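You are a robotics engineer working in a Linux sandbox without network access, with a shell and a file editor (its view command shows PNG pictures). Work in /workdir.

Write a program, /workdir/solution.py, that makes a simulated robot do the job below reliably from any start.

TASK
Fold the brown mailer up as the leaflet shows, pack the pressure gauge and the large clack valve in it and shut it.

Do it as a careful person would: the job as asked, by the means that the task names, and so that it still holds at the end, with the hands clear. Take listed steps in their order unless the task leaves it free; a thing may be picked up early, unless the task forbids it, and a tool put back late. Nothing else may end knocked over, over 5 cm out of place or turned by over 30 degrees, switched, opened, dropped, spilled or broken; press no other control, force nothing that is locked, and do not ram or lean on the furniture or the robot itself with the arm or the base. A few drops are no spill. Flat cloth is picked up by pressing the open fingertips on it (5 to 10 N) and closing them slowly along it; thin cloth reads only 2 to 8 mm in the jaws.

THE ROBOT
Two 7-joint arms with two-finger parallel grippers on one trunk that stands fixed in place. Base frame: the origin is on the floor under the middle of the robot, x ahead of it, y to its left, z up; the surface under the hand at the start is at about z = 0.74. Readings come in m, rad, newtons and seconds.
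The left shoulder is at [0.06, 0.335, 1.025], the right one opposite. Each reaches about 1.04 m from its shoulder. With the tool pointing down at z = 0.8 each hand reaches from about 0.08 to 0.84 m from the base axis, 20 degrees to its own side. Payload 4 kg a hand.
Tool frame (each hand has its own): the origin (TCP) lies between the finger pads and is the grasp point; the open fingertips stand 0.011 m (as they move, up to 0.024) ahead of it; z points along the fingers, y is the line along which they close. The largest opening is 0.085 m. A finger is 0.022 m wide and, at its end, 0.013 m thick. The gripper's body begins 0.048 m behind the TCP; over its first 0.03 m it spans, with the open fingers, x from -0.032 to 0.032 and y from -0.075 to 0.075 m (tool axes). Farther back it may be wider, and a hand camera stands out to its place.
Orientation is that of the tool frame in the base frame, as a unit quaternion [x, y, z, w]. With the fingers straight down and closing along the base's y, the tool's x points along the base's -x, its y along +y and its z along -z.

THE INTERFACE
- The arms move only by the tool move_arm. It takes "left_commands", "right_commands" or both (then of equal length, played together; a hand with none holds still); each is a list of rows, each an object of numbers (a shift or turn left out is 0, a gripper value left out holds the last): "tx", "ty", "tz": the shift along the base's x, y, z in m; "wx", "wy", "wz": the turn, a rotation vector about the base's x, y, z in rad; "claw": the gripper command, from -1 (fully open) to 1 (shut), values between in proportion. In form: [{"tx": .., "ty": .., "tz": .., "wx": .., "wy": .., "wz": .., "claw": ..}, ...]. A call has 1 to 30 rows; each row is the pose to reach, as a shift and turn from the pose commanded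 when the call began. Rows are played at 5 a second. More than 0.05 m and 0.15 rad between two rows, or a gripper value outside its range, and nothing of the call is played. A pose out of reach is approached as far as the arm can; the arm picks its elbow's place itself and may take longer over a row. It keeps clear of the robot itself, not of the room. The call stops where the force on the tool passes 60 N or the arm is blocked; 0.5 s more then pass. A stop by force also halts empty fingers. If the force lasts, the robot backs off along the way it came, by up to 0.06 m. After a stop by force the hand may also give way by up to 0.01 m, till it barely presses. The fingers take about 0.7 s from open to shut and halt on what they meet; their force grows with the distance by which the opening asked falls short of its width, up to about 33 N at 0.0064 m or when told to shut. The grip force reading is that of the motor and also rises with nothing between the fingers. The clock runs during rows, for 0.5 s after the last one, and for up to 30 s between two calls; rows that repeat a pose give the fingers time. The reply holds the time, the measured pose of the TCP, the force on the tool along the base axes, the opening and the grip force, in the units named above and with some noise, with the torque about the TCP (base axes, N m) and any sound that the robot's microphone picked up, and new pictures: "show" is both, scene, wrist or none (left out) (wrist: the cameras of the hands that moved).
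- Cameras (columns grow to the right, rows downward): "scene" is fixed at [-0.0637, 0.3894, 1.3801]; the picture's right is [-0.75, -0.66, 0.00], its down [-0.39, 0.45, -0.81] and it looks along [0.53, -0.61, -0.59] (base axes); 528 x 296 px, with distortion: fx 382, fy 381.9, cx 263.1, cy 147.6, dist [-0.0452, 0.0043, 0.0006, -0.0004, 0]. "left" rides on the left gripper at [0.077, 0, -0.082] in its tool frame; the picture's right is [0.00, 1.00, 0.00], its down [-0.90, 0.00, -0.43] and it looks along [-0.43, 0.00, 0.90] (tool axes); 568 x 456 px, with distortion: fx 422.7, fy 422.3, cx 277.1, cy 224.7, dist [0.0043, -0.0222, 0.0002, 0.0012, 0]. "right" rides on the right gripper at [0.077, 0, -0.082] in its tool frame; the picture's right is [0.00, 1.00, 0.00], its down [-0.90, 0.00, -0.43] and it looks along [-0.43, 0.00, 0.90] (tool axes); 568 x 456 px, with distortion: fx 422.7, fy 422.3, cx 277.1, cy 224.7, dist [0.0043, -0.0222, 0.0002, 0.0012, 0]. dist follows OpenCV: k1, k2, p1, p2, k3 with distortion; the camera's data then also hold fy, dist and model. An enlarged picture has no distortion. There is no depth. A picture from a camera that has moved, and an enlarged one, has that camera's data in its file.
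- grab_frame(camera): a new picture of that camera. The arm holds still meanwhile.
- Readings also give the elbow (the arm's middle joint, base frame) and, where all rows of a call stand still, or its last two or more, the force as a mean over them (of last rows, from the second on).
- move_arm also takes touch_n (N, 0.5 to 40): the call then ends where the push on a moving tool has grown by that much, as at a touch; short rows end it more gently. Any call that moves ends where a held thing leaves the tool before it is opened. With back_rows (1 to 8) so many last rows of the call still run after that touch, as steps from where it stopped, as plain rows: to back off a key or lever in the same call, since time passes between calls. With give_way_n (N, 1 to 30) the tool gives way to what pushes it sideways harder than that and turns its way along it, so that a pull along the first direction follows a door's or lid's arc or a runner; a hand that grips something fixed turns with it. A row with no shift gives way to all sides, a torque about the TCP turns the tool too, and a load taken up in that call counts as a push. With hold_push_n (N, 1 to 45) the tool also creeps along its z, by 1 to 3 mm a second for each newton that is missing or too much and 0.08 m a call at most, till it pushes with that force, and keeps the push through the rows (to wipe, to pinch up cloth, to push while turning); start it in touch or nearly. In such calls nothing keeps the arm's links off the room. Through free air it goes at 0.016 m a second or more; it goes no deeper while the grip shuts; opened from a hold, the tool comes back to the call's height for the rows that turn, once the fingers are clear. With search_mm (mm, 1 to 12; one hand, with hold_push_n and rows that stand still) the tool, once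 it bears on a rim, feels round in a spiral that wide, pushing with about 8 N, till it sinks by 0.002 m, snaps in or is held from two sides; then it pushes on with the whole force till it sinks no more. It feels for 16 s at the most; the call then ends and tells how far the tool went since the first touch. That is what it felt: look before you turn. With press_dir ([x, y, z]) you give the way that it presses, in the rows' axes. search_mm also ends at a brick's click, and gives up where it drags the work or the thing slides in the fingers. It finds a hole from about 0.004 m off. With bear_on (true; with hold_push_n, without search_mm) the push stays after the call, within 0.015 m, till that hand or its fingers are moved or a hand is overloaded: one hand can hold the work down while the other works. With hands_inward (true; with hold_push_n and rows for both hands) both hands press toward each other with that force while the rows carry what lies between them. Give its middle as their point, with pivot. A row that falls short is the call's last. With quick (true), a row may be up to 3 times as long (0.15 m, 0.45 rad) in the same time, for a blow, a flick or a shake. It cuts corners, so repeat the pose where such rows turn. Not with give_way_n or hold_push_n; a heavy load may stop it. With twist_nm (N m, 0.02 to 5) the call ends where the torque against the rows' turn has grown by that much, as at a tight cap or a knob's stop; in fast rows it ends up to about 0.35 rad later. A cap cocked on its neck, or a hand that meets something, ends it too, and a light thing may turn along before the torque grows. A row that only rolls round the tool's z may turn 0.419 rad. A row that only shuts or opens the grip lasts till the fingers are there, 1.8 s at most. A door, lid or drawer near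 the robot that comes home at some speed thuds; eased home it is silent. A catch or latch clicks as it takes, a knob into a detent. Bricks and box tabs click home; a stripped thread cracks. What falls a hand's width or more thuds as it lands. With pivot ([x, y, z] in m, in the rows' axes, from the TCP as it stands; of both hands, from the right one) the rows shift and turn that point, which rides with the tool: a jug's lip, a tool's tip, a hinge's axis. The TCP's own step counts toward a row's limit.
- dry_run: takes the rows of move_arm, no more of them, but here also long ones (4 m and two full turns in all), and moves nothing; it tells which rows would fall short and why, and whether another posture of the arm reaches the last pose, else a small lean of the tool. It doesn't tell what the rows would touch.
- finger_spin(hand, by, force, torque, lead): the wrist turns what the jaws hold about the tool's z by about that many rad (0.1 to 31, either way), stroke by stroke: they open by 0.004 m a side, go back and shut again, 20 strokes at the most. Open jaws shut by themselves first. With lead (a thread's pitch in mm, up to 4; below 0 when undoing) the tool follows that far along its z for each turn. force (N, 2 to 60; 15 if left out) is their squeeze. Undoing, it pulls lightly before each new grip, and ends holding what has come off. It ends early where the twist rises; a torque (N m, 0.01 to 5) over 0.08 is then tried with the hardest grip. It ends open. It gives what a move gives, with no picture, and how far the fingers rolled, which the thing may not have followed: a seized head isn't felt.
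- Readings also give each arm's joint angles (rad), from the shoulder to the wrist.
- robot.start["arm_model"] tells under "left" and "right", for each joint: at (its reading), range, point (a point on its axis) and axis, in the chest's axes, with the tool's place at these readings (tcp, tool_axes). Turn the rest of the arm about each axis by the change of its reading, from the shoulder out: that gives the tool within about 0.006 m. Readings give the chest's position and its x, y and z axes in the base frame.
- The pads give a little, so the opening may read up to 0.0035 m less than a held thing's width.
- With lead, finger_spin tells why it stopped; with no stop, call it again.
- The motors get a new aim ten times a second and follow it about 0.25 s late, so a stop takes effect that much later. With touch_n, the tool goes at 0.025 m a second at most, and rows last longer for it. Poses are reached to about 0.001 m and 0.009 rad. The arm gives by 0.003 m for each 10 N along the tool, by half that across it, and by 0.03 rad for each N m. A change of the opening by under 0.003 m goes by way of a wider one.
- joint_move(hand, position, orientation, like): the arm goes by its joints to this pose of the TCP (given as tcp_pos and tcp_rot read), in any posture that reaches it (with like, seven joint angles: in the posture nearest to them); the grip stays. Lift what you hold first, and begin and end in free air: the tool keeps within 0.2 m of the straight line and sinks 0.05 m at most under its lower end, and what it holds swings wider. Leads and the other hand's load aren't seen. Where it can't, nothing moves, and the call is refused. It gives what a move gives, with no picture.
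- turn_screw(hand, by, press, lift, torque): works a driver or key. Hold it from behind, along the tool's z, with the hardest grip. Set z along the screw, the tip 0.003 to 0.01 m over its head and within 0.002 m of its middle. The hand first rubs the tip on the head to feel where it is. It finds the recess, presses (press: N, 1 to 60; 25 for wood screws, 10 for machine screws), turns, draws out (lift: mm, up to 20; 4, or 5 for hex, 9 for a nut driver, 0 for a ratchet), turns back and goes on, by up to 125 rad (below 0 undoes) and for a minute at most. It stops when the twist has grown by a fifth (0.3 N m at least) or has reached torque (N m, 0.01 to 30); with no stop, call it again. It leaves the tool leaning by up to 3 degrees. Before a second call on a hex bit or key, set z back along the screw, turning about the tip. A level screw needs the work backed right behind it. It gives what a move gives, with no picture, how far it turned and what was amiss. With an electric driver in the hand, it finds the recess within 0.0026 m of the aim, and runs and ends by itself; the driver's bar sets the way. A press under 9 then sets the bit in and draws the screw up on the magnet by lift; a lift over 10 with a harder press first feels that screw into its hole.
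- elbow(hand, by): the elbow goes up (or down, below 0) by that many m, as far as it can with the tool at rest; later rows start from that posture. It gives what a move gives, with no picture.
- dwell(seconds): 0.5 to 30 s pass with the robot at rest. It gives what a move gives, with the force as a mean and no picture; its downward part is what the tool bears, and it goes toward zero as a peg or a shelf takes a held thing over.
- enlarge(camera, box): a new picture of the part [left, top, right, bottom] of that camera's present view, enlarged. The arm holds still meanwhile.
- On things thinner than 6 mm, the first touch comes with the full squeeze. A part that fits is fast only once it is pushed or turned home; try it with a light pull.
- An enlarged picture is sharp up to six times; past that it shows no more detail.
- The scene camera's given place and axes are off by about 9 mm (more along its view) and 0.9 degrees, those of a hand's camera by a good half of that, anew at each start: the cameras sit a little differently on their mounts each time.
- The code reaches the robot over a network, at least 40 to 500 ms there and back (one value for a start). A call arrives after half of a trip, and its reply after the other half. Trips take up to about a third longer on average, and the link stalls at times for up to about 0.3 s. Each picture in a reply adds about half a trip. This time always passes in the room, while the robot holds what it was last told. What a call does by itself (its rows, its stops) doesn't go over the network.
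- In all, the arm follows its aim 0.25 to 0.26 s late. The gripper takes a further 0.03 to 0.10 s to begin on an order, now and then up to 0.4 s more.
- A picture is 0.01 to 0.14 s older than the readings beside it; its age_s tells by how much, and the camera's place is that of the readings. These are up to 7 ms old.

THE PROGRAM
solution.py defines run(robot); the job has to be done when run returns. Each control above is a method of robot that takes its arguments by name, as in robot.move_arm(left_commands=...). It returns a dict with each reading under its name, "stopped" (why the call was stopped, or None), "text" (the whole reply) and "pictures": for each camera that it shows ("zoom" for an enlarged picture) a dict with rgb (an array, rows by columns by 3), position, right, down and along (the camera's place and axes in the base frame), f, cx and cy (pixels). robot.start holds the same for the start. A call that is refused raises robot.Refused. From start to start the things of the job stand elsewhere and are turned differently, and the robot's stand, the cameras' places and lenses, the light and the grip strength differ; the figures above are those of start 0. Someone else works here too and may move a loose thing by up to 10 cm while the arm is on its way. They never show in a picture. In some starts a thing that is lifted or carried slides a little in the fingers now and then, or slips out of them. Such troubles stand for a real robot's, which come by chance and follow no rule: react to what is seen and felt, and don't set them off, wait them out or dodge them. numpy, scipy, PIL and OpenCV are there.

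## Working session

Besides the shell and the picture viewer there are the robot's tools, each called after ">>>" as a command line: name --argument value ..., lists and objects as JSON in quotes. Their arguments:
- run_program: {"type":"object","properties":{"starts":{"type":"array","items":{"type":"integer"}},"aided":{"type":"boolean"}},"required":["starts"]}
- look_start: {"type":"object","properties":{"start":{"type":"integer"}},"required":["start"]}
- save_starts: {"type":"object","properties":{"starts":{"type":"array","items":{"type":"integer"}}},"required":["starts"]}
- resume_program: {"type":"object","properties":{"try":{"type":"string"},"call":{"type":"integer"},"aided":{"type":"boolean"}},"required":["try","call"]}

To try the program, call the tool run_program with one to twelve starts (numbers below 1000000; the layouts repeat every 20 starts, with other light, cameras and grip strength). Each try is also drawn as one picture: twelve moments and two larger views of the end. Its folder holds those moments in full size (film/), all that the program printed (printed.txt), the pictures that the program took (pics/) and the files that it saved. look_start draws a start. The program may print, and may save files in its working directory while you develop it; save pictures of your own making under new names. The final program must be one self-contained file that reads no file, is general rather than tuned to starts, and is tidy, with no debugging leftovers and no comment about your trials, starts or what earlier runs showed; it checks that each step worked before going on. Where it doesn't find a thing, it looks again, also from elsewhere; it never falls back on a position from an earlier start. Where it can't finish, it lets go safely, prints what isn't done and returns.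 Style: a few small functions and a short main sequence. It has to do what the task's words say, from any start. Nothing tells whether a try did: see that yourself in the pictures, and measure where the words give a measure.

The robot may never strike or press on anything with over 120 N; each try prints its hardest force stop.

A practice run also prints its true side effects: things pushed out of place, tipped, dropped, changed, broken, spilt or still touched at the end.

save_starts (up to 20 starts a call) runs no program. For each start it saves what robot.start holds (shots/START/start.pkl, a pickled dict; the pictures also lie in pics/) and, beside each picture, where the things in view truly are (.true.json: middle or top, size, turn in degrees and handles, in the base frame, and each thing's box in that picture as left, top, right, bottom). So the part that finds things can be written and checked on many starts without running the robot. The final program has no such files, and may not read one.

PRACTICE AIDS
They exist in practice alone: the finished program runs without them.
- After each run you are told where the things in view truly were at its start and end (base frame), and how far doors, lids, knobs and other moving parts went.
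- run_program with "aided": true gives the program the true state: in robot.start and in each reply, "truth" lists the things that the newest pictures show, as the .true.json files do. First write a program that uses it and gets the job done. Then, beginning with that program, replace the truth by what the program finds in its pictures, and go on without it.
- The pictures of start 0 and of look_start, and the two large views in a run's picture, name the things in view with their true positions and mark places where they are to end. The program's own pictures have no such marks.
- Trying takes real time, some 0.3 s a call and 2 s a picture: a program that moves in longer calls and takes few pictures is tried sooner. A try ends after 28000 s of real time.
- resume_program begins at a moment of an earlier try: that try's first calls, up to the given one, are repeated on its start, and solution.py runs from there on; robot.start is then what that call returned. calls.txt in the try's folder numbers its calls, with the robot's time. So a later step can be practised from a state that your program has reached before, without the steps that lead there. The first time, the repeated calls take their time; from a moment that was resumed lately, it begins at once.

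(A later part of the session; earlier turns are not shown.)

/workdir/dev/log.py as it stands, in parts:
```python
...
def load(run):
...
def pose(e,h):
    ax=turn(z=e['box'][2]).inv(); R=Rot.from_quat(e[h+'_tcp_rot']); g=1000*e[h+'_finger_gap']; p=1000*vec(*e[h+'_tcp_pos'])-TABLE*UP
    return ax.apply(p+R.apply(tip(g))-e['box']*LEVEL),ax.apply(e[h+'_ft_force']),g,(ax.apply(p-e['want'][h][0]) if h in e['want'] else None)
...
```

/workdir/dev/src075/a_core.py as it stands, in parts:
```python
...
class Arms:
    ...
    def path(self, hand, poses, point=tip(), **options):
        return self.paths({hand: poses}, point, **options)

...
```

>>> run_program --starts '[106,86,78,92,109,104,107,110]' --aided true

```text
start 106: the program ran to its end; ended at 761 s after 306 calls; force stops 0; side effects: none; picture: runs/083_start106/film.png
truly, at the start (base frame, m): brown mailer middle [0.345, -0.204, 0.741], turned -68.0 degrees; pressure gauge middle [0.505, 0.028, 0.748], turned 154.0 degrees; brown mailer inside top [0.349, -0.203, 0.743], turned -68.0 degrees; large clack valve middle [0.445, 0.186, 0.749], turned -87.0 degrees; brown mailer right back ear middle [0.458, -0.269, 0.741], turned to 0.0 degrees (shut 90.0, open 0.0); brown mailer right wall top middle [0.4, -0.341, 0.741], turned to -0.0 degrees (shut 90.0, open 0.0); brown mailer right outer wall middle [0.388, -0.31, 0.741], turned to -0.0 degrees (shut 90.0, open 0.0); whistle bowl middle [0.477, 0.345, 0.799], turned -90.0 degrees; brown mailer right inner wall middle [0.413, -0.372, 0.741], turned to -0.0 degrees (shut 90.0, open 0.0); brown mailer right lid wing middle [0.531, -0.231, 0.741], turned to 0.0 degrees (shut 90.0, open 0.0); brown mailer right front ear middle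 [0.309, -0.329, 0.741], turned to -0.0 degrees (shut 90.0, open 0.0); brown mailer back wall middle [0.422, -0.174, 0.741], turned to -0.0 degrees (shut 90.0, open 0.0); brown mailer left lid wing middle [0.461, -0.056, 0.741], turned to 0.0 degrees (shut 90.0, open 0.0); brown mailer lid middle [0.496, -0.144, 0.741], turned to -0.0 degrees (shut 90.0, open 0.0); brown mailer front wall middle [0.27, -0.235, 0.741], turned to 0.0 degrees (shut 90.0, open 0.0); brown mailer tuck flap middle [0.567, -0.115, 0.741], turned to -0.0 degrees (shut 90.0, open 0.0)
truly, at the end (base frame, m): brown mailer middle [0.388, -0.126, 0.741], turned -89.0 degrees; brown mailer left wall top middle [0.386, -0.046, 0.803], turned to 82.4 degrees (shut 90.0, open 0.0); brown mailer left outer wall middle [0.386, -0.042, 0.772], turned to 89.5 degrees (shut 90.0, open 0.0); brown mailer left lid wing middle [0.395, -0.054, 0.778], turned to 90.1 degrees (shut 90.0, open 0.0); brown mailer left inner wall middle [0.386, -0.05, 0.774], turned to 96.8 degrees (shut 90.0, open 0.0); brown mailer left back ear middle [0.418, -0.045, 0.773], turned to 89.4 degrees (shut 90.0, open 0.0); brown mailer left front ear middle [0.355, -0.046, 0.772], turned to 89.4 degrees (shut 90.0, open 0.0); brown mailer lid middle [0.396, -0.126, 0.8], turned to 97.8 degrees (shut 90.0, open 0.0); brown mailer tuck flap middle [0.343, -0.127, 0.772], turned to 80.8 degrees (shut 90.0, open 0.0); brown mailer front wall middle [0.334, -0.127, 0.772], turned to 86.0 degrees (shut 90.0, open 0.0); brown mailer back wall middle [0.442, -0.125, 0.772], turned to 84.2 degrees (shut 90.0, open 0.0); brown mailer right wall top middle [0.39, -0.206, 0.803], turned to 90.0 degrees (shut 90.0, open 0.0); brown mailer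 right front ear middle [0.359, -0.207, 0.772], turned to 89.4 degrees (shut 90.0, open 0.0); brown mailer right outer wall middle [0.39, -0.209, 0.772], turned to 89.5 degrees (shut 90.0, open 0.0); brown mailer right inner wall middle [0.39, -0.202, 0.773], turned to 89.3 degrees (shut 90.0, open 0.0); whistle bowl middle [0.477, 0.345, 0.799], turned -90.0 degrees
truly, parts that move: brown mailer right back ear turns from 90 (shut) to 0 (open) degrees: 0 at the start, -27.8 to 147.3 on the way, 89.4 at the end; brown mailer right wall top turns from 90 (shut) to 0 (open) degrees: -0 at the start, -0.9 to 96.2 on the way, 90 at the end; brown mailer right outer wall turns from 90 (shut) to 0 (open) degrees: -0 at the start, -0 to 90.5 on the way, 89.5 at the end; brown mailer right inner wall turns from 90 (shut) to 0 (open) degrees: -0 at the start, -0 to 108.2 on the way, 89.3 at the end; brown mailer right lid wing turns from 90 (shut) to 0 (open) degrees: 0 at the start, 0 to 157.4 on the way, 91 at the end; brown mailer right front ear turns from 90 (shut) to 0 (open) degrees: -0 at the start, -27.9 to 151.1 on the way, 89.4 at the end; brown mailer back wall turns from 90 (shut) to 0 (open) degrees: -0 at the start, -0 to 148.2 on the way, 84.2 at the end; brown mailer left lid wing turns from 90 (shut) to 0 (open) degrees: 0 at the start, 0 to 172 on the way, 90.1 at the end
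The mailer is folded, packed and shut.

start 86: the program ran to its end; ended at 848 s after 307 calls; force stops 0; side effects: none; picture: runs/083_start86/film.png
truly, at the start (base frame, m): brown mailer middle [0.345, -0.204, 0.741], turned -68.0 degrees; pressure gauge middle [0.505, 0.029, 0.748], turned 154.0 degrees; brown mailer inside top [0.349, -0.203, 0.743], turned -68.0 degrees; large clack valve middle [0.445, 0.187, 0.749], turned -87.0 degrees; brown mailer right inner wall middle [0.413, -0.372, 0.741], turned to -0.0 degrees (shut 90.0, open 0.0); brown mailer right wall top middle [0.401, -0.341, 0.741], turned to -0.0 degrees (shut 90.0, open 0.0); brown mailer right outer wall middle [0.388, -0.31, 0.741], turned to -0.0 degrees (shut 90.0, open 0.0); brown mailer right back ear middle [0.458, -0.269, 0.741], turned to 0.0 degrees (shut 90.0, open 0.0); brown mailer left back ear middle [0.382, -0.079, 0.741], turned to 0.0 degrees (shut 90.0, open 0.0); brown mailer left inner wall middle [0.278, -0.036, 0.741], turned to -0.0 degrees (shut 90.0, open 0.0); brown mailer left lid wing middle [0.461, -0.056, 0.741], turned to 0.0 degrees (shut 90.0, open 0.0); brown mailer left wall top middle [0.29, -0.067, 0.741], turned to -0.0 degrees (shut 90.0, open 0.0); brown mailer right lid wing middle [0.531, -0.231, 0.741], turned to 0.0 degrees (shut 90.0, open 0.0); green t-shirt middle [0.407, -0.609, 0.773]; brown mailer right front ear middle [0.309, -0.329, 0.741], turned to -0.0 degrees (shut 90.0, open 0.0); brown mailer left outer wall middle [0.303, -0.098, 0.741], turned to -0.0 degrees (shut 90.0, open 0.0)
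truly, at the end (base frame, m): brown mailer left wall top middle [0.391, -0.043, 0.803], turned to 86.5 degrees (shut 90.0, open 0.0); brown mailer left outer wall middle [0.391, -0.04, 0.772], turned to 89.5 degrees (shut 90.0, open 0.0); brown mailer left lid wing middle [0.398, -0.051, 0.778], turned to 90.3 degrees (shut 90.0, open 0.0); brown mailer left back ear middle [0.422, -0.042, 0.772], turned to 89.4 degrees (shut 90.0, open 0.0); brown mailer lid middle [0.4, -0.123, 0.801], turned to 96.7 degrees (shut 90.0, open 0.0); brown mailer tuck flap middle [0.347, -0.124, 0.772], turned to 82.1 degrees (shut 90.0, open 0.0); brown mailer front wall middle [0.34, -0.125, 0.772], turned to 86.9 degrees (shut 90.0, open 0.0); brown mailer back wall middle [0.447, -0.122, 0.772], turned to 85.1 degrees (shut 90.0, open 0.0); brown mailer right wall top middle [0.395, -0.203, 0.803], turned to 90.1 degrees (shut 90.0, open 0.0); brown mailer right front ear middle [0.365, -0.204, 0.772], turned to 89.4 degrees (shut 90.0, open 0.0); brown mailer right outer wall middle [0.395, -0.207, 0.772], turned to 89.5 degrees (shut 90.0, open 0.0); brown mailer right inner wall middle [0.395, -0.2, 0.773], turned to 89.3 degrees (shut 90.0, open 0.0); whistle bowl middle [0.477, 0.345, 0.799], turned -90.0 degrees; green t-shirt middle [0.407, -0.609, 0.773]; mailer leaflet middle [0.773, -0.165, 0.873], turned -93.0 degrees
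truly, parts that move: brown mailer right inner wall turns from 90 (shut) to 0 (open) degrees: -0 at the start, -0 to 110.3 on the way, 89.3 at the end; brown mailer right wall top turns from 90 (shut) to 0 (open) degrees: -0 at the start, -0.9 to 97.6 on the way, 90.1 at the end; brown mailer right outer wall turns from 90 (shut) to 0 (open) degrees: -0 at the start, -0.1 to 90.3 on the way, 89.5 at the end; brown mailer right back ear turns from 90 (shut) to 0 (open) degrees: 0 at the start, -27.1 to 147.1 on the way, 89.4 at the end; brown mailer left back ear turns from 90 (shut) to 0 (open) degrees: 0 at the start, -27.1 to 153.1 on the way, 89.4 at the end; brown mailer left inner wall turns from 90 (shut) to 0 (open) degrees: -0 at the start, -0 to 102.6 on the way, 92.8 at the end; brown mailer left lid wing turns from 90 (shut) to 0 (open) degrees: 0 at the start, 0 to 172 on the way, 90.3 at the end; brown mailer left wall top turns from 90 (shut) to 0 (open) degrees: -0 at the start, -1.5 to 96.8 on the way, 86.5 at the end
The mailer is folded, packed and shut.

start 78: the program ran to its end; ended at 929 s after 341 calls; force stops 0; side effects: none; picture: runs/083_start78/film.png
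truly, at the start (base frame, m): brown mailer middle [0.506, -0.248, 0.741], turned 6.0 degrees; pressure gauge middle [0.479, 0.139, 0.748], turned -64.0 degrees; brown mailer inside top [0.506, -0.244, 0.743], turned 6.0 degrees; large clack valve middle [0.556, 0.101, 0.749], turned -138.0 degrees; brown mailer front wall middle [0.515, -0.33, 0.741], turned to 0.0 degrees (shut 90.0, open 0.0); brown mailer right front ear middle [0.617, -0.318, 0.741], turned to -0.0 degrees (shut 90.0, open 0.0); brown mailer right outer wall middle [0.62, -0.237, 0.741], turned to -0.0 degrees (shut 90.0, open 0.0); brown mailer left front ear middle [0.413, -0.339, 0.741], turned to -0.0 degrees (shut 90.0, open 0.0); brown mailer right wall top middle [0.653, -0.233, 0.741], turned to -0.0 degrees (shut 90.0, open 0.0); brown mailer left outer wall middle [0.393, -0.26, 0.741], turned to -0.0 degrees (shut 90.0, open 0.0); brown mailer back wall middle [0.498, -0.167, 0.741], turned to -0.0 degrees (shut 90.0, open 0.0); brown mailer right inner wall middle [0.686, -0.23, 0.741], turned to -0.0 degrees (shut 90.0, open 0.0); brown mailer right back ear middle [0.6, -0.158, 0.741], turned to 0.0 degrees (shut 90.0, open 0.0); brown mailer left wall top middle [0.359, -0.264, 0.741], turned to -0.0 degrees (shut 90.0, open 0.0); brown mailer tuck flap middle [0.482, -0.011, 0.741], turned to -0.0 degrees (shut 90.0, open 0.0); brown mailer left back ear middle [0.396, -0.179, 0.741], turned to 0.0 degrees (shut 90.0, open 0.0)
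truly, at the end (base frame, m): brown mailer middle [0.431, -0.124, 0.741], turned -91.0 degrees; brown mailer left wall top middle [0.432, -0.044, 0.803], turned to 86.5 degrees (shut 90.0, open 0.0); brown mailer left lid wing middle [0.438, -0.052, 0.779], turned to 90.4 degrees (shut 90.0, open 0.0); brown mailer left outer wall middle [0.432, -0.041, 0.772], turned to 89.5 degrees (shut 90.0, open 0.0); brown mailer left inner wall middle [0.432, -0.048, 0.773], turned to 92.8 degrees (shut 90.0, open 0.0); brown mailer left back ear middle [0.463, -0.044, 0.772], turned to 89.4 degrees (shut 90.0, open 0.0); brown mailer lid middle [0.437, -0.124, 0.802], turned to 94.6 degrees (shut 90.0, open 0.0); brown mailer tuck flap middle [0.385, -0.124, 0.774], turned to 84.3 degrees (shut 90.0, open 0.0); brown mailer front wall middle [0.379, -0.124, 0.772], turned to 88.0 degrees (shut 90.0, open 0.0); brown mailer back wall middle [0.485, -0.125, 0.772], turned to 86.2 degrees (shut 90.0, open 0.0); brown mailer right wall top middle [0.43, -0.204, 0.803], turned to 88.7 degrees (shut 90.0, open 0.0); brown mailer right front ear middle [0.4, -0.204, 0.771], turned to 89.4 degrees (shut 90.0, open 0.0); brown mailer right outer wall middle [0.43, -0.208, 0.772], turned to 89.5 degrees (shut 90.0, open 0.0); brown mailer right inner wall middle [0.43, -0.201, 0.773], turned to 90.6 degrees (shut 90.0, open 0.0); whistle disc middle [0.459, 0.243, 0.758], turned -90.0 degrees; whistle bowl middle [0.527, 0.245, 0.799], turned -90.0 degrees
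truly, parts that move: brown mailer front wall turns from 90 (shut) to 0 (open) degrees: 0 at the start, -0.1 to 146.9 on the way, 88 at the end; brown mailer right front ear turns from 90 (shut) to 0 (open) degrees: -0 at the start, -27.9 to 151.9 on the way, 89.4 at the end; brown mailer right outer wall turns from 90 (shut) to 0 (open) degrees: -0 at the start, -0.1 to 90.4 on the way, 89.5 at the end; brown mailer left front ear turns from 90 (shut) to 0 (open) degrees: -0 at the start, -27.9 to 147.7 on the way, 89.4 at the end; brown mailer right wall top turns from 90 (shut) to 0 (open) degrees: -0 at the start, -1.5 to 96.8 on the way, 88.7 at the end; brown mailer left outer wall turns from 90 (shut) to 0 (open) degrees: -0 at the start, -1 to 90.4 on the way, 89.5 at the end; brown mailer back wall turns from 90 (shut) to 0 (open) degrees: -0 at the start, -0.1 to 147.7 on the way, 86.2 at the end; brown mailer right inner wall turns from 90 (shut) to 0 (open) degrees: -0 at the start, -0 to 102.4 on the way, 90.6 at the end
The mailer is folded, packed and shut.

start 92: the program ran to its end; ended at 842 s after 334 calls; force stops 0; side effects: none; picture: runs/083_start92/film.png
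truly, at the start (base frame, m): brown mailer middle [0.452, -0.174, 0.741], turned -1.0 degrees; pressure gauge middle [0.456, 0.136, 0.748], turned 130.0 degrees; brown mailer inside top [0.452, -0.17, 0.743], turned -1.0 degrees; large clack valve middle [0.314, 0.161, 0.749], turned -113.0 degrees; whistle bowl middle [0.477, 0.295, 0.799], turned -90.0 degrees; brown mailer tuck flap middle [0.458, 0.065, 0.741], turned to -0.0 degrees (shut 90.0, open 0.0); brown mailer right lid wing middle [0.55, -0.014, 0.741], turned to 0.0 degrees (shut 90.0, open 0.0); brown mailer lid middle [0.456, -0.012, 0.741], turned to -0.0 degrees (shut 90.0, open 0.0); whistle disc middle [0.409, 0.293, 0.758], turned -90.0 degrees; whistle bell middle [0.483, 0.365, 0.773], turned -90.0 degrees; brown mailer front wall middle [0.45, -0.256, 0.741], turned to 0.0 degrees (shut 90.0, open 0.0); brown mailer right front ear middle [0.553, -0.257, 0.741], turned to -0.0 degrees (shut 90.0, open 0.0); copper washer middle [0.413, 0.35, 0.759], turned -90.0 degrees; brown mailer right outer wall middle [0.566, -0.177, 0.741], turned to -0.0 degrees (shut 90.0, open 0.0); brown mailer left lid wing middle [0.362, -0.01, 0.741], turned to 0.0 degrees (shut 90.0, open 0.0); brown mailer right wall top middle [0.6, -0.177, 0.741], turned to -0.0 degrees (shut 90.0, open 0.0)
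truly, at the end (base frame, m): brown mailer middle [0.389, -0.135, 0.741], turned -89.0 degrees; brown mailer left wall top middle [0.388, -0.055, 0.803], turned to 86.0 degrees (shut 90.0, open 0.0); brown mailer left outer wall middle [0.388, -0.052, 0.772], turned to 89.5 degrees (shut 90.0, open 0.0); brown mailer left lid wing middle [0.395, -0.063, 0.778], turned to 90.8 degrees (shut 90.0, open 0.0); brown mailer left inner wall middle [0.388, -0.059, 0.773], turned to 93.3 degrees (shut 90.0, open 0.0); brown mailer left front ear middle [0.356, -0.056, 0.772], turned to 89.4 degrees (shut 90.0, open 0.0); brown mailer left back ear middle [0.419, -0.055, 0.772], turned to 89.4 degrees (shut 90.0, open 0.0); brown mailer lid middle [0.396, -0.135, 0.801], turned to 96.9 degrees (shut 90.0, open 0.0); brown mailer tuck flap middle [0.343, -0.136, 0.772], turned to 81.8 degrees (shut 90.0, open 0.0); brown mailer front wall middle [0.335, -0.136, 0.772], turned to 85.8 degrees (shut 90.0, open 0.0); brown mailer back wall middle [0.443, -0.134, 0.772], turned to 84.9 degrees (shut 90.0, open 0.0); brown mailer right wall top middle [0.39, -0.216, 0.803], turned to 89.2 degrees (shut 90.0, open 0.0); brown mailer right front ear middle [0.359, -0.216, 0.772], turned to 89.4 degrees (shut 90.0, open 0.0); brown mailer right outer wall middle [0.39, -0.219, 0.772], turned to 89.5 degrees (shut 90.0, open 0.0); brown mailer right lid wing middle [0.397, -0.207, 0.778], turned to 91.5 degrees (shut 90.0, open 0.0); brown mailer right inner wall middle [0.39, -0.212, 0.773], turned to 90.1 degrees (shut 90.0, open 0.0)
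truly, parts that move: brown mailer tuck flap turns from 90 (shut) to 0 (open) degrees: -0 at the start, -0 to 110.1 on the way, 81.8 at the end; brown mailer right lid wing turns from 90 (shut) to 0 (open) degrees: 0 at the start, 0 to 158.2 on the way, 91.5 at the end; brown mailer lid turns from 90 (shut) to 0 (open) degrees: -0 at the start, -1 to 97 on the way, 96.9 at the end; brown mailer front wall turns from 90 (shut) to 0 (open) degrees: 0 at the start, -0.1 to 146.3 on the way, 85.8 at the end; brown mailer right front ear turns from 90 (shut) to 0 (open) degrees: -0 at the start, -27.6 to 148.3 on the way, 89.4 at the end; brown mailer right outer wall turns from 90 (shut) to 0 (open) degrees: -0 at the start, -0 to 90.3 on the way, 89.5 at the end; brown mailer left lid wing turns from 90 (shut) to 0 (open) degrees: 0 at the start, -0.1 to 172 on the way, 90.8 at the end; brown mailer right wall top turns from 90 (shut) to 0 (open) degrees: -0 at the start, -1.5 to 97.8 on the way, 89.2 at the end
The mailer is folded, packed and shut.

start 109: the program ran to its end; ended at 899 s after 343 calls; force stops 0; side effects: none; picture: runs/083_start109/film.png
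truly, at the start (base frame, m): brown mailer middle [0.44, -0.117, 0.741], turned 144.0 degrees; pressure gauge middle [0.433, 0.112, 0.748], turned -154.0 degrees; brown mailer inside top [0.438, -0.12, 0.743], turned 144.0 degrees; large clack valve middle [0.519, 0.014, 0.749], turned 178.0 degrees; whistle bowl middle [0.577, 0.245, 0.799], turned -90.0 degrees; whistle disc middle [0.509, 0.243, 0.758], turned -90.0 degrees; whistle bell middle [0.583, 0.315, 0.773], turned -90.0 degrees; copper washer middle [0.513, 0.3, 0.759], turned -90.0 degrees; brown mailer left back ear middle [0.475, -0.243, 0.741], turned to 0.0 degrees (shut 90.0, open 0.0); brown mailer left lid wing middle [0.419, -0.304, 0.741], turned to 0.0 degrees (shut 90.0, open 0.0); brown mailer left outer wall middle [0.532, -0.185, 0.741], turned to -0.0 degrees (shut 90.0, open 0.0); brown mailer left wall top middle [0.559, -0.205, 0.741], turned to -0.0 degrees (shut 90.0, open 0.0); brown mailer back wall middle [0.391, -0.183, 0.741], turned to -0.0 degrees (shut 90.0, open 0.0); brown mailer left inner wall middle [0.586, -0.224, 0.741], turned to -0.0 degrees (shut 90.0, open 0.0); brown mailer right front ear middle [0.405, 0.009, 0.741], turned to -0.0 degrees (shut 90.0, open 0.0); brown mailer lid middle [0.344, -0.248, 0.741], turned to -0.0 degrees (shut 90.0, open 0.0)
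truly, at the end (base frame, m): brown mailer middle [0.432, -0.125, 0.741], turned -91.0 degrees; brown mailer left wall top middle [0.434, -0.045, 0.803], turned to 86.1 degrees (shut 90.0, open 0.0); brown mailer left outer wall middle [0.434, -0.042, 0.772], turned to 89.5 degrees (shut 90.0, open 0.0); brown mailer left lid wing middle [0.441, -0.055, 0.779], turned to 93.1 degrees (shut 90.0, open 0.0); brown mailer left inner wall middle [0.434, -0.049, 0.773], turned to 93.3 degrees (shut 90.0, open 0.0); brown mailer left back ear middle [0.466, -0.046, 0.772], turned to 89.4 degrees (shut 90.0, open 0.0); brown mailer lid middle [0.439, -0.125, 0.801], turned to 96.0 degrees (shut 90.0, open 0.0); brown mailer tuck flap middle [0.387, -0.124, 0.774], turned to 82.7 degrees (shut 90.0, open 0.0); brown mailer back wall middle [0.487, -0.127, 0.772], turned to 84.9 degrees (shut 90.0, open 0.0); brown mailer front wall middle [0.379, -0.124, 0.772], turned to 87.0 degrees (shut 90.0, open 0.0); brown mailer right wall top middle [0.43, -0.205, 0.803], turned to 88.9 degrees (shut 90.0, open 0.0); brown mailer right front ear middle [0.4, -0.205, 0.772], turned to 89.4 degrees (shut 90.0, open 0.0); brown mailer right outer wall middle [0.43, -0.209, 0.772], turned to 89.5 degrees (shut 90.0, open 0.0); brown mailer right inner wall middle [0.431, -0.202, 0.773], turned to 90.4 degrees (shut 90.0, open 0.0); whistle bowl middle [0.577, 0.245, 0.799], turned -90.0 degrees; whistle bell middle [0.583, 0.315, 0.773], turned -90.0 degrees
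truly, parts that move: brown mailer left back ear turns from 90 (shut) to 0 (open) degrees: 0 at the start, -27.8 to 147.4 on the way, 89.4 at the end; brown mailer left lid wing turns from 90 (shut) to 0 (open) degrees: 0 at the start, 0 to 172 on the way, 93.1 at the end; brown mailer left outer wall turns from 90 (shut) to 0 (open) degrees: -0 at the start, -0.6 to 90.4 on the way, 89.5 at the end; brown mailer left wall top turns from 90 (shut) to 0 (open) degrees: -0 at the start, -1 to 96.6 on the way, 86.1 at the end; brown mailer back wall turns from 90 (shut) to 0 (open) degrees: -0 at the start, -0.1 to 148.2 on the way, 84.9 at the end; brown mailer left inner wall turns from 90 (shut) to 0 (open) degrees: -0 at the start, -0 to 100 on the way, 93.3 at the end; brown mailer right front ear turns from 90 (shut) to 0 (open) degrees: -0 at the start, -27.9 to 151.2 on the way, 89.4 at the end; brown mailer lid turns from 90 (shut) to 0 (open) degrees: -0 at the start, -1 to 96.1 on the way, 96 at the end
The mailer is folded, packed and shut.

start 104: the program ran to its end; ended at 1021 s after 335 calls; force stops 0; side effects: none; picture: runs/083_start104/film.png
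truly, at the start (base frame, m): brown mailer middle [0.408, -0.259, 0.741], turned -99.0 degrees; pressure gauge middle [0.456, 0.113, 0.748], turned -128.0 degrees; brown mailer inside top [0.412, -0.26, 0.743], turned -99.0 degrees; large clack valve middle [0.393, 0.026, 0.749], turned -164.0 degrees; brown mailer right inner wall middle [0.38, -0.438, 0.741], turned to -0.0 degrees (shut 90.0, open 0.0); brown mailer right back ear middle [0.472, -0.373, 0.741], turned to 0.0 degrees (shut 90.0, open 0.0); brown mailer right wall top middle [0.385, -0.406, 0.741], turned to -0.0 degrees (shut 90.0, open 0.0); brown mailer right outer wall middle [0.391, -0.372, 0.741], turned to -0.0 degrees (shut 90.0, open 0.0); whistle bowl middle [0.477, 0.245, 0.799], turned -90.0 degrees; brown mailer right lid wing middle [0.554, -0.378, 0.741], turned to 0.0 degrees (shut 90.0, open 0.0); brown mailer right front ear middle [0.313, -0.348, 0.741], turned to -0.0 degrees (shut 90.0, open 0.0); brown mailer back wall middle [0.49, -0.272, 0.741], turned to -0.0 degrees (shut 90.0, open 0.0); brown mailer left inner wall middle [0.436, -0.081, 0.741], turned to -0.0 degrees (shut 90.0, open 0.0); brown mailer lid middle [0.569, -0.285, 0.741], turned to -0.0 degrees (shut 90.0, open 0.0); whistle bell middle [0.483, 0.315, 0.773], turned -90.0 degrees; brown mailer left wall top middle [0.431, -0.113, 0.741], turned to -0.0 degrees (shut 90.0, open 0.0)
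truly, at the end (base frame, m): brown mailer middle [0.399, -0.133, 0.741], turned -92.0 degrees; brown mailer left wall top middle [0.402, -0.053, 0.803], turned to 87.2 degrees (shut 90.0, open 0.0); brown mailer left lid wing middle [0.408, -0.061, 0.779], turned to 89.1 degrees (shut 90.0, open 0.0); brown mailer left outer wall middle [0.402, -0.05, 0.772], turned to 89.5 degrees (shut 90.0, open 0.0); brown mailer left inner wall middle [0.402, -0.057, 0.773], turned to 92.1 degrees (shut 90.0, open 0.0); brown mailer left back ear middle [0.433, -0.055, 0.772], turned to 89.4 degrees (shut 90.0, open 0.0); brown mailer lid middle [0.405, -0.134, 0.801], turned to 95.4 degrees (shut 90.0, open 0.0); brown mailer tuck flap middle [0.353, -0.132, 0.774], turned to 83.4 degrees (shut 90.0, open 0.0); brown mailer front wall middle [0.346, -0.131, 0.772], turned to 87.3 degrees (shut 90.0, open 0.0); brown mailer back wall middle [0.453, -0.136, 0.772], turned to 85.7 degrees (shut 90.0, open 0.0); brown mailer right wall top middle [0.396, -0.214, 0.803], turned to 89.5 degrees (shut 90.0, open 0.0); brown mailer right front ear middle [0.365, -0.212, 0.772], turned to 89.4 degrees (shut 90.0, open 0.0); brown mailer right outer wall middle [0.395, -0.217, 0.772], turned to 89.5 degrees (shut 90.0, open 0.0); brown mailer right lid wing middle [0.402, -0.206, 0.779], turned to 90.1 degrees (shut 90.0, open 0.0); brown mailer right inner wall middle [0.396, -0.21, 0.773], turned to 89.9 degrees (shut 90.0, open 0.0); whistle bowl middle [0.477, 0.245, 0.799], turned -90.0 degrees
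truly, parts that move: brown mailer right inner wall turns from 90 (shut) to 0 (open) degrees: -0 at the start, -0 to 106.2 on the way, 89.9 at the end; brown mailer right back ear turns from 90 (shut) to 0 (open) degrees: 0 at the start, -26.2 to 152.7 on the way, 89.4 at the end; brown mailer right wall top turns from 90 (shut) to 0 (open) degrees: -0 at the start, -1.1 to 97.9 on the way, 89.5 at the end; brown mailer right outer wall turns from 90 (shut) to 0 (open) degrees: -0 at the start, -0 to 90.4 on the way, 89.5 at the end; brown mailer right lid wing turns from 90 (shut) to 0 (open) degrees: 0 at the start, 0 to 154.8 on the way, 90.1 at the end; brown mailer right front ear turns from 90 (shut) to 0 (open) degrees: -0 at the start, -27.9 to 152.7 on the way, 89.4 at the end; brown mailer back wall turns from 90 (shut) to 0 (open) degrees: -0 at the start, -0 to 147.4 on the way, 85.7 at the end; brown mailer left inner wall turns from 90 (shut) to 0 (open) degrees: -0 at the start, -0 to 99.7 on the way, 92.1 at the end
The mailer is folded, packed and shut.

start 107: the program ran to its end; ended at 863 s after 312 calls; force stops 0; side effects: none; picture: runs/083_start107/film.png
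truly, at the start (base frame, m): brown mailer middle [0.451, -0.131, 0.741], turned -124.0 degrees; pressure gauge middle [0.351, 0.188, 0.748], turned -100.0 degrees; brown mailer inside top [0.454, -0.133, 0.743], turned -124.0 degrees; large clack valve middle [0.473, 0.128, 0.749], turned -153.0 degrees; whistle bowl middle [0.527, 0.295, 0.799], turned -90.0 degrees; whistle disc middle [0.459, 0.293, 0.758], turned -90.0 degrees; whistle bell middle [0.533, 0.365, 0.773], turned -90.0 degrees; brown mailer right back ear middle [0.461, -0.261, 0.741], turned to 0.0 degrees (shut 90.0, open 0.0); brown mailer back wall middle [0.52, -0.177, 0.741], turned to -0.0 degrees (shut 90.0, open 0.0); copper washer middle [0.463, 0.35, 0.759], turned -90.0 degrees; brown mailer right lid wing middle [0.534, -0.3, 0.741], turned to 0.0 degrees (shut 90.0, open 0.0); brown mailer lid middle [0.586, -0.221, 0.741], turned to -0.0 degrees (shut 90.0, open 0.0); brown mailer right outer wall middle [0.388, -0.226, 0.741], turned to -0.0 degrees (shut 90.0, open 0.0); brown mailer right wall top middle [0.369, -0.254, 0.741], turned to -0.0 degrees (shut 90.0, open 0.0); valve bonnet middle [0.463, 0.415, 0.768], turned -90.0 degrees; brown mailer right inner wall middle [0.351, -0.282, 0.741], turned to -0.0 degrees (shut 90.0, open 0.0)
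truly, at the end (base frame, m): brown mailer middle [0.436, -0.13, 0.741], turned -92.0 degrees; brown mailer left wall top middle [0.439, -0.05, 0.803], turned to 83.9 degrees (shut 90.0, open 0.0); brown mailer left outer wall middle [0.439, -0.047, 0.772], turned to 89.5 degrees (shut 90.0, open 0.0); brown mailer left lid wing middle [0.445, -0.064, 0.78], turned to 103.3 degrees (shut 90.0, open 0.0); brown mailer left inner wall middle [0.439, -0.054, 0.774], turned to 95.4 degrees (shut 90.0, open 0.0); brown mailer left back ear middle [0.47, -0.051, 0.772], turned to 89.4 degrees (shut 90.0, open 0.0); brown mailer left front ear middle [0.407, -0.049, 0.772], turned to 89.4 degrees (shut 90.0, open 0.0); brown mailer lid middle [0.442, -0.13, 0.801], turned to 96.0 degrees (shut 90.0, open 0.0); brown mailer tuck flap middle [0.39, -0.128, 0.774], turned to 82.5 degrees (shut 90.0, open 0.0); brown mailer back wall middle [0.49, -0.132, 0.772], turned to 84.9 degrees (shut 90.0, open 0.0); brown mailer front wall middle [0.382, -0.128, 0.772], turned to 85.3 degrees (shut 90.0, open 0.0); brown mailer right wall top middle [0.432, -0.21, 0.803], turned to 89.9 degrees (shut 90.0, open 0.0); brown mailer right front ear middle [0.401, -0.209, 0.772], turned to 89.4 degrees (shut 90.0, open 0.0); brown mailer right outer wall middle [0.432, -0.214, 0.772], turned to 89.5 degrees (shut 90.0, open 0.0); brown mailer right lid wing middle [0.44, -0.203, 0.779], turned to 89.3 degrees (shut 90.0, open 0.0); brown mailer right inner wall middle [0.433, -0.206, 0.773], turned to 89.4 degrees (shut 90.0, open 0.0)
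truly, parts that move: brown mailer right back ear turns from 90 (shut) to 0 (open) degrees: 0 at the start, -27.6 to 147.8 on the way, 89.4 at the end; brown mailer back wall turns from 90 (shut) to 0 (open) degrees: -0 at the start, -0 to 147.8 on the way, 84.9 at the end; brown mailer right lid wing turns from 90 (shut) to 0 (open) degrees: 0 at the start, 0 to 153.7 on the way, 89.3 at the end; brown mailer lid turns from 90 (shut) to 0 (open) degrees: -0 at the start, -1.4 to 96.2 on the way, 96 at the end; brown mailer right outer wall turns from 90 (shut) to 0 (open) degrees: -0 at the start, -0.2 to 90.5 on the way, 89.5 at the end; brown mailer right wall top turns from 90 (shut) to 0 (open) degrees: -0 at the start, -1.6 to 96.8 on the way, 89.9 at the end; brown mailer right inner wall turns from 90 (shut) to 0 (open) degrees: -0 at the start, -0.1 to 105.2 on the way, 89.4 at the end; brown mailer right front ear turns from 90 (shut) to 0 (open) degrees: -0 at the start, -27.9 to 148 on the way, 89.4 at the end
The mailer is folded, packed and shut.

start 110: the program ran to its end; ended at 802 s after 308 calls; force stops 0; side effects: none; picture: runs/083_start110/film.png
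truly, at the start (base frame, m): brown mailer middle [0.492, -0.15, 0.741], turned -96.0 degrees; pressure gauge middle [0.338, 0.173, 0.748], turned 37.0 degrees; brown mailer inside top [0.496, -0.151, 0.743], turned -96.0 degrees; large clack valve middle [0.559, 0.204, 0.749], turned -147.0 degrees; brown mailer left inner wall middle [0.51, 0.03, 0.741], turned to -0.0 degrees (shut 90.0, open 0.0); brown mailer left wall top middle [0.507, -0.003, 0.741], turned to -0.0 degrees (shut 90.0, open 0.0); brown mailer right outer wall middle [0.481, -0.264, 0.741], turned to -0.0 degrees (shut 90.0, open 0.0); brown mailer right wall top middle [0.478, -0.297, 0.741], turned to -0.0 degrees (shut 90.0, open 0.0); brown mailer left outer wall middle [0.503, -0.037, 0.741], turned to -0.0 degrees (shut 90.0, open 0.0); brown mailer right inner wall middle [0.475, -0.33, 0.741], turned to -0.0 degrees (shut 90.0, open 0.0); brown mailer right front ear middle [0.402, -0.244, 0.741], turned to -0.0 degrees (shut 90.0, open 0.0); brown mailer right back ear middle [0.562, -0.26, 0.741], turned to 0.0 degrees (shut 90.0, open 0.0); whistle bowl middle [0.577, 0.395, 0.799], turned -90.0 degrees; brown mailer left front ear middle [0.422, -0.04, 0.741], turned to -0.0 degrees (shut 90.0, open 0.0); brown mailer left back ear middle [0.582, -0.056, 0.741], turned to 0.0 degrees (shut 90.0, open 0.0); whistle disc middle [0.509, 0.393, 0.758], turned -90.0 degrees
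truly, at the end (base frame, m): brown mailer middle [0.439, -0.13, 0.741], turned -90.0 degrees; brown mailer left wall top middle [0.44, -0.05, 0.803], turned to 81.8 degrees (shut 90.0, open 0.0); brown mailer left lid wing middle [0.447, -0.058, 0.779], turned to 89.2 degrees (shut 90.0, open 0.0); brown mailer left outer wall middle [0.44, -0.047, 0.772], turned to 89.6 degrees (shut 90.0, open 0.0); brown mailer left inner wall middle [0.44, -0.054, 0.774], turned to 97.5 degrees (shut 90.0, open 0.0); brown mailer left back ear middle [0.471, -0.05, 0.772], turned to 89.4 degrees (shut 90.0, open 0.0); brown mailer lid middle [0.446, -0.13, 0.801], turned to 96.6 degrees (shut 90.0, open 0.0); brown mailer tuck flap middle [0.394, -0.13, 0.772], turned to 82.2 degrees (shut 90.0, open 0.0); brown mailer back wall middle [0.493, -0.131, 0.772], turned to 85.1 degrees (shut 90.0, open 0.0); brown mailer front wall middle [0.386, -0.13, 0.772], turned to 87.2 degrees (shut 90.0, open 0.0); brown mailer right wall top middle [0.439, -0.21, 0.802], turned to 91.1 degrees (shut 90.0, open 0.0); brown mailer right front ear middle [0.408, -0.21, 0.772], turned to 89.4 degrees (shut 90.0, open 0.0); brown mailer right outer wall middle [0.439, -0.214, 0.772], turned to 89.5 degrees (shut 90.0, open 0.0); brown mailer right lid wing middle [0.446, -0.202, 0.778], turned to 90.3 degrees (shut 90.0, open 0.0); brown mailer right inner wall middle [0.439, -0.207, 0.773], turned to 88.3 degrees (shut 90.0, open 0.0); green t-shirt middle [0.507, -0.559, 0.773]
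truly, parts that move: brown mailer left inner wall turns from 90 (shut) to 0 (open) degrees: -0 at the start, -0 to 109 on the way, 97.5 at the end; brown mailer left wall top turns from 90 (shut) to 0 (open) degrees: -0 at the start, -0.9 to 97.7 on the way, 81.8 at the end; brown mailer right outer wall turns from 90 (shut) to 0 (open) degrees: -0 at the start, -0.1 to 90.4 on the way, 89.5 at the end; brown mailer right wall top turns from 90 (shut) to 0 (open) degrees: -0 at the start, -0.9 to 97.9 on the way, 91.1 at the end; brown mailer left outer wall turns from 90 (shut) to 0 (open) degrees: -0 at the start, -0.5 to 90.5 on the way, 89.6 at the end; brown mailer right inner wall turns from 90 (shut) to 0 (open) degrees: -0 at the start, -0 to 99.2 on the way, 88.3 at the end; brown mailer right front ear turns from 90 (shut) to 0 (open) degrees: -0 at the start, -27.9 to 150.4 on the way, 89.4 at the end; brown mailer right back ear turns from 90 (shut) to 0 (open) degrees: 0 at the start, -27.8 to 154 on the way, 89.4 at the end
The mailer is folded, packed and shut.
```

```bash
cd /workdir && for d in runs/083_*; do echo -n "${d#runs/083_} "; cat $d/probe.txt; echo; done; python3 dev/summ.py '083_start107' '083_start110' '083_start106'; python3 dev/log.py 083_start107 'fold_flaps' 'lw' | cut -c1-150 | tail -22
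```

```text
start104 open f0,2 L=10 T=61 |66 f1,3 L=62 T=61 |in f-0,3 L=75 T=61 |press f4,10 L=86 T=34 |attempt 0 False False f1,-0 L=52 T=48 |attempt 1 True f-0,0 L=95 T=83 |
start106 open f1,1 L=11 T=61 |66 f-1,3 L=62 T=60 |in f-1,3 L=76 T=60 |press f4,10 L=86 T=28 |attempt 0 False False f0,-1 L=52 T=47 |attempt 1 True f-0,0 L=98 T=81 |
start107 open f-0,1 L=9 T=61 |66 f1,2 L=61 T=61 |in f-1,3 L=75 T=60 |press f4,12 L=86 T=26 |attempt 0 False False f1,-2 L=52 T=45 |attempt 1 True f-0,0 L=96 T=82 |
start109 open f0,1 L=9 T=61 |66 f1,3 L=61 T=60 |in f0,2 L=74 T=60 |press f2,10 L=86 T=32 |attempt 0 False False f-0,-0 L=52 T=48 |attempt 1 True f1,-0 L=96 T=83 |
start110 open f1,1 L=11 T=60 |66 f1,3 L=61 T=60 |in f0,2 L=75 T=60 |press f5,9 L=85 T=34 |attempt 0 False False f0,-1 L=52 T=47 |attempt 1 True f1,1 L=97 T=82 |
start78 open f1,-0 L=10 T=61 |66 f0,3 L=60 T=61 |in f-1,3 L=75 T=61 |press f3,10 L=86 T=31 |attempt 0 False False f-0,-0 L=52 T=48 |attempt 1 True f-0,0 L=95 T=84 |
start86 open f1,1 L=10 T=60 |66 f-1,2 L=61 T=60 |in f-1,3 L=74 T=60 |press f3,10 L=86 T=33 |attempt 0 False False f0,-0 L=52 T=47 |attempt 1 True f-1,-0 L=97 T=82 |
start92 open f2,1 L=12 T=61 |66 f0,3 L=62 T=60 |in f-1,2 L=76 T=60 |press f5,11 L=86 T=28 |attempt 0 False False f0,-1 L=52 T=47 |attempt 1 True f-0,0 L=97 T=82 |
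083_start107: park[26] slide[40] cb[64] 14 rf[80] 87 rb[102] 87/87/1 ears[128] 71/60/84/87/84/84 sq[153] 88/88 bend[169] 8/1/5/0 pinch[176] 74/75 sides[178] 85/88/92/93/15/15 latch[184] 85/85/84/96/91/89 pack[209] off-7,-1,1 wing[245] 172/0 wing[250] 172/154 tuck[256] 55/3 nudge[262] off2,6,0 92/89
083_start110: slide[23] cb[56] 14 rf[72] off-1,4,0 87 rb[94] 87/87/1 ears[120] 73/61/86/86/85/87 sq[145] 87/88 bend[161] 13/3/12/3 pinch[168] 76/75 sides[170] 86/87/96/95/12/11 latch[176] 86/86/81/98/92/88 pack[203] off-8,-1,0 wing[241] off0,6,0 172/0 wing[246] 172/156 tuck[252] off0,6,1 54/3 nudge[258] off2,7,0 89/90
083_start106: park[26] slide[40] cb[54] 14 rf[70] 87 rb[92] 87/87/1 ears[118] 71/60/84/86/86/84 sq[143] 87/88 bend[159] 12/2/11/2 pinch[166] 74/74 sides[168] 85/87/92/91/13/14 latch[173] 85/85/82/97/91/89 pack[200] off-7,0,0 wing[239] 172/0 wing[244] 172/157 tuck[250] 56/3 nudge[256] off1,5,0 90/91
246 t666 fold_wing:997 L -53,62,109.6 g59.8 f-1,-1,0 e-2,0,2 | lw=137 box1,3,0.2
247 t668 fold_wing:999 L -50,57,107.0 g6.9 f0,-2,0 e0,-1,2 | lw=172 box-1,3,0.1
248 t670 fold_flaps:1035 R 53,60,123.8 g29.7 f-1,-1,1 | lw=172 box0,4,1.1
249 t672 fold_flaps:1036 R 137,60,206.7 g29.7 f0,-1,0 e-1,-1,-2 | lw=172 box0,4,1.7
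250 t674 fold_wing:996 R 106,113,109.1 g59.8 f0,-1,1 | lw=172 box1,4,1.9
251 t679 fold_wing:997 R 51,61,108.0 g59.8 f2,-1,0 | lw=172 box0,4,1.1
252 t684 fold_wing:999 R 51,53,106.2 g16.9 f0,3,2 | lw=172 box1,2,0.7
253 t685 leave_wing:1003 R 51,53,106.2 g16.9 f0,3,2 | lw=172 box1,2,0.7
254 t687 leave_wing:1004 R 56,46,110.3 g58.2 f0,-1,1 e1,-2,0 | lw=172 box0,5,1.7
255 t689 leave_wing:1005 R 145,44,162.1 g58.2 f-1,1,0 | lw=172 box1,4,1.9
256 t693 fold_tuck:1020 R 44,104,248.8 g0.0 f1,-1,0 | lw=172 box1,4,1.9
257 t700 fold_tuck:1021 R 105,39,241.9 g0.0 f1,0,0 e-1,-2,-2 | lw=172 box0,4,1.0
258 t702 fold_tuck:1021 R 190,28,244.1 g0.0 f0,0,0 | lw=172 box0,3,1.2
259 t703 leave_wing:1003 L -51,58,107.7 g16.0 f0,0,0 e-1,-1,2 | lw=156 box1,5,0.6
260 t705 leave_wing:1004 L -55,47,112.3 g58.8 f0,-1,1 e-1,-1,2 | lw=116 box2,5,0.1
261 t707 leave_wing:1005 L -143,43,161.5 g58.8 f0,0,0 e2,-1,1 | lw=104 box2,6,-0.1
262 t713 square_left_wing:1013 L -22,23,120.9 g0.0 f0,0,1 e3,-2,2 | lw=104 box2,6,-0.1
263 t717 square_left_wing:1014 L -36,-37,160.8 g0.0 f0,0,1 | lw=92 box2,6,-0.1
264 t719 fold_flaps:1042 L -168,-41,202.6 g0.0 f1,-1,0 e2,-1,3 | lw=92 box2,5,-0.1
265 t720 look:483 L -169,-40,210.1 g0.0 f1,1,0 e1,0,3 R 190,29,244.0 g0.0 f-1,0,0 | lw=92 box2,5,-0.1
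266 t722 look:484 L -166,-46,222.4 g85.1 f1,-1,1 e1,0,2 R 173,-35,220.6 g85.3 f-1,0,1 | lw=92 box2,5,-0.1
267 t723 look:485 L -166,-46,222.3 g85.1 f0,1,1 e1,0,2 R 173,-35,220.8 g85.3 f0,0,-1 | lw=92 box2,5,-0.1 FIT 0.96 err 0.4,0.2,-0.1 FIT 0.96 err 0.4,0.
```

```bash
cd /workdir && python3 dev/log.py 083_start107 'shut_lid' 'lw L' | grep -v look | cut -c1-130; python3 - <<'E'
import sys; sys.path.insert(0,'/workdir/dev')
from log import *
for r in sorted(glob.glob('/workdir/runs/08[23]_*')):
    L=load(r.split('/')[-1]); es=[e for e in L if 'shut_lid' in e['tag']]
    if es:
        v=[round(e['A']['lw']) for e in es]; print(r[-12:],[a for a,b in zip(v,[0]+v) if a!=b], [ '%.1f'%pose(e,'left')[0][0] for e in es if e['opts'].get('bear_on')])
E
```

```text
268 t732 shut:1121/shut_lid:1199/hold:204 L -128,-13,180.7 g44.0 f-2,1,0 | lw=92 L=-1
269 t737 hold:204 L -90,-16,71.7 g44.0 f1,0,0 e-3,-1,0 | lw=92 L=-1
270 t738 hold:205 L -89,-15,62.0 g44.0 f-1,-1,0 e-3,0,8 | lw=92 L=-1 STOP touch
271 t740 hold:207 L -88,-14,61.3 g46.0 f-4,-4,28 e1,1,-1 | lw=92 L=-1
272 t743 shut_lid:1200 R 161,1,250.0 g85.3 f0,0,0 | lw=92 L=-1
273 t746 start_lid:1056 R 34,78,210.4 g54.2 f0,-1,1 e2,-1,-3 | lw=92 L=-1
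274 t748 start_lid:1057 R 32,56,150.0 g54.8 f0,0,4 | lw=92 L=6
275 t752 start_lid:1058 R 32,17,139.7 g42.5 f0,0,4 e0,-1,1 | lw=92 L=13
276 t754 shut_lid:1203 R 32,-4,139.7 g84.9 f0,0,1 | lw=92 L=9
277 t760 shut_lid:1205 R 31,-42,75.6 g84.9 f1,1,2 | lw=92 L=61
278 t762 shut_lid:1207 R 32,-53,71.4 g84.9 f0,-1,3 | lw=92 L=75
279 t764 shut_lid:1209 R 32,-57,65.6 g85.8 f3,4,11 e0,4,4 | lw=92 L=85
280 t771 dwell:200 L -87,-14,61.3 g45.6 f-3,-2,26 R 32,-57,65.1 g85.8 f2,4,12 | lw=92 L=86
281 t773 shut_lid:1212 R 31,-61,73.1 g85.1 f0,0,1 | lw=92 L=80
282 t777 shut_lid:1213 R 200,-63,251.1 g85.1 f-1,0,0 e0,-3,1 | lw=92 L=52
283 t779 release:212 L -88,-14,69.8 g43.6 f0,0,1 e-1,0,-36 | lw=92 L=52 STOP row 4 (left hand): the held thing left the tool; the 
284 t781 release:212 L -87,-15,106.1 g43.6 f0,0,0 | lw=92 L=52
285 t782 release:214 L -117,-14,146.6 g43.6 f0,1,0 | lw=92 L=52
286 t786 shut_lid:1215 L -150,0,168.9 g84.9 f-1,0,0 | lw=92 L=52
287 t787 shut_lid:1216 L -150,0,168.9 g84.9 f-1,0,0 | lw=92 L=52
292 t809 hold:204 L -126,-12,180.9 g44.9 f1,0,0 | lw=92 L=52
293 t814 hold:204 L -83,-17,69.3 g44.9 f-1,0,0 e4,-2,-2 | lw=94 L=52
294 t815 hold:205 L -83,-17,65.3 g44.9 f-1,0,1 e3,-2,11 | lw=95 L=52 STOP touch
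295 t818 hold:207 L -82,-16,64.9 g46.3 f-5,-5,28 e1,2,-1 | lw=97 L=52
296 t821 shut_lid:1084 R 161,1,249.6 g85.1 f0,1,0 | lw=97 L=52
297 t823 catch_tuck:1072 R 32,-8,174.8 g62.1 f1,0,0 | lw=97 L=52
298 t828 catch_tuck:1073 R 32,-1,104.3 g62.7 f0,-3,2 | lw=99 L=61
299 t830 catch_tuck:1074 R 32,-14,99.7 g34.2 f1,-3,1 | lw=99 L=61
300 t832 catch_tuck:1075 R 31,-18,88.4 g35.5 f1,-3,3 | lw=99 L=70 box1,1,0.8
301 t834 shut_lid:1089 R 31,-22,81.7 g42.4 f0,-2,1 | lw=99 L=75 box1,1,0.8
302 t836 shut_lid:1091 R 32,-31,75.6 g42.4 f0,0,4 | lw=105 L=84 box1,1,0.7
303 t838 shut_lid:1093 R 31,-53,78.0 g85.1 f-1,0,1 | lw=105 L=84 box1,1,0.7
304 t840 shut_lid:1095 R 31,-60,62.1 g85.1 f0,1,2 | lw=103 L=96 box1,1,0.7
305 t847 dwell:200 L -81,-14,64.4 g45.7 f-2,-2,27 R 31,-60,62.2 g85.1 f1,0,1 | lw=103 L=96 box1,1,0.5
306 t849 shut_lid:1098 R 32,-60,71.8 g84.8 f0,0,0 | lw=103 L=96 box1,1,0.5
307 t853 shut_lid:1099 R 201,-61,250.0 g84.8 f1,0,0 | lw=103 L=96 box1,2,0.5
308 t854 release:212 L -80,-14,79.3 g43.6 f0,1,2 e1,0,-30 | lw=103 L=96 box1,2,0.5 STOP row 4 (left hand): the held thing left the
309 t856 release:212 L -80,-17,108.2 g43.6 f0,0,0 e2,-3,-1 | lw=103 L=96 box1,2,0.5
310 t857 release:214 L -110,-15,148.3 g43.6 f-1,1,0 | lw=103 L=96 box1,2,0.5
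311 t862 shut_lid:1101 L -152,1,168.4 g84.9 f-1,0,-1 e-2,1,-2 | lw=103 L=96 box1,2,0.5
312 t863 shut_lid:1102 L -152,1,168.4 g84.9 f0,0,-1 e-2,1,-2 | lw=103 L=96 box1,2,0.5
082_start103 [92] ['-86.3', '-84.3', '-85.6', '-83.6', '-85.7']
082_start106 [91] ['-84.4', '-86.1', '-87.1', '-85.7', '-84.7']
/082_start66 [89] ['-85.8', '-85.5', '-84.9', '-85.8', '-85.1']
/082_start78 [92] ['-85.9', '-83.8', '-85.4', '-85.5', '-87.9']
/082_start86 [92] ['-86.3', '-85.6', '-84.9', '-84.2', '-86.0']
/082_start92 [91] ['-86.3', '-86.5', '-85.6', '-86.5', '-84.9']
083_start104 [86, 89] ['-84.2', '-84.6']
083_start106 [90] ['-85.1', '-85.7']
083_start107 [92, 94, 95, 97, 99, 105, 103] ['-87.6', '-81.6']
083_start109 [93] ['-84.9', '-85.3']
083_start110 [89] ['-86.6', '-85.1']
/083_start78 [90] ['-86.3', '-84.2']
/083_start86 [90] ['-84.1', '-85.0']
/083_start92 [91] ['-85.7', '-84.8']
```

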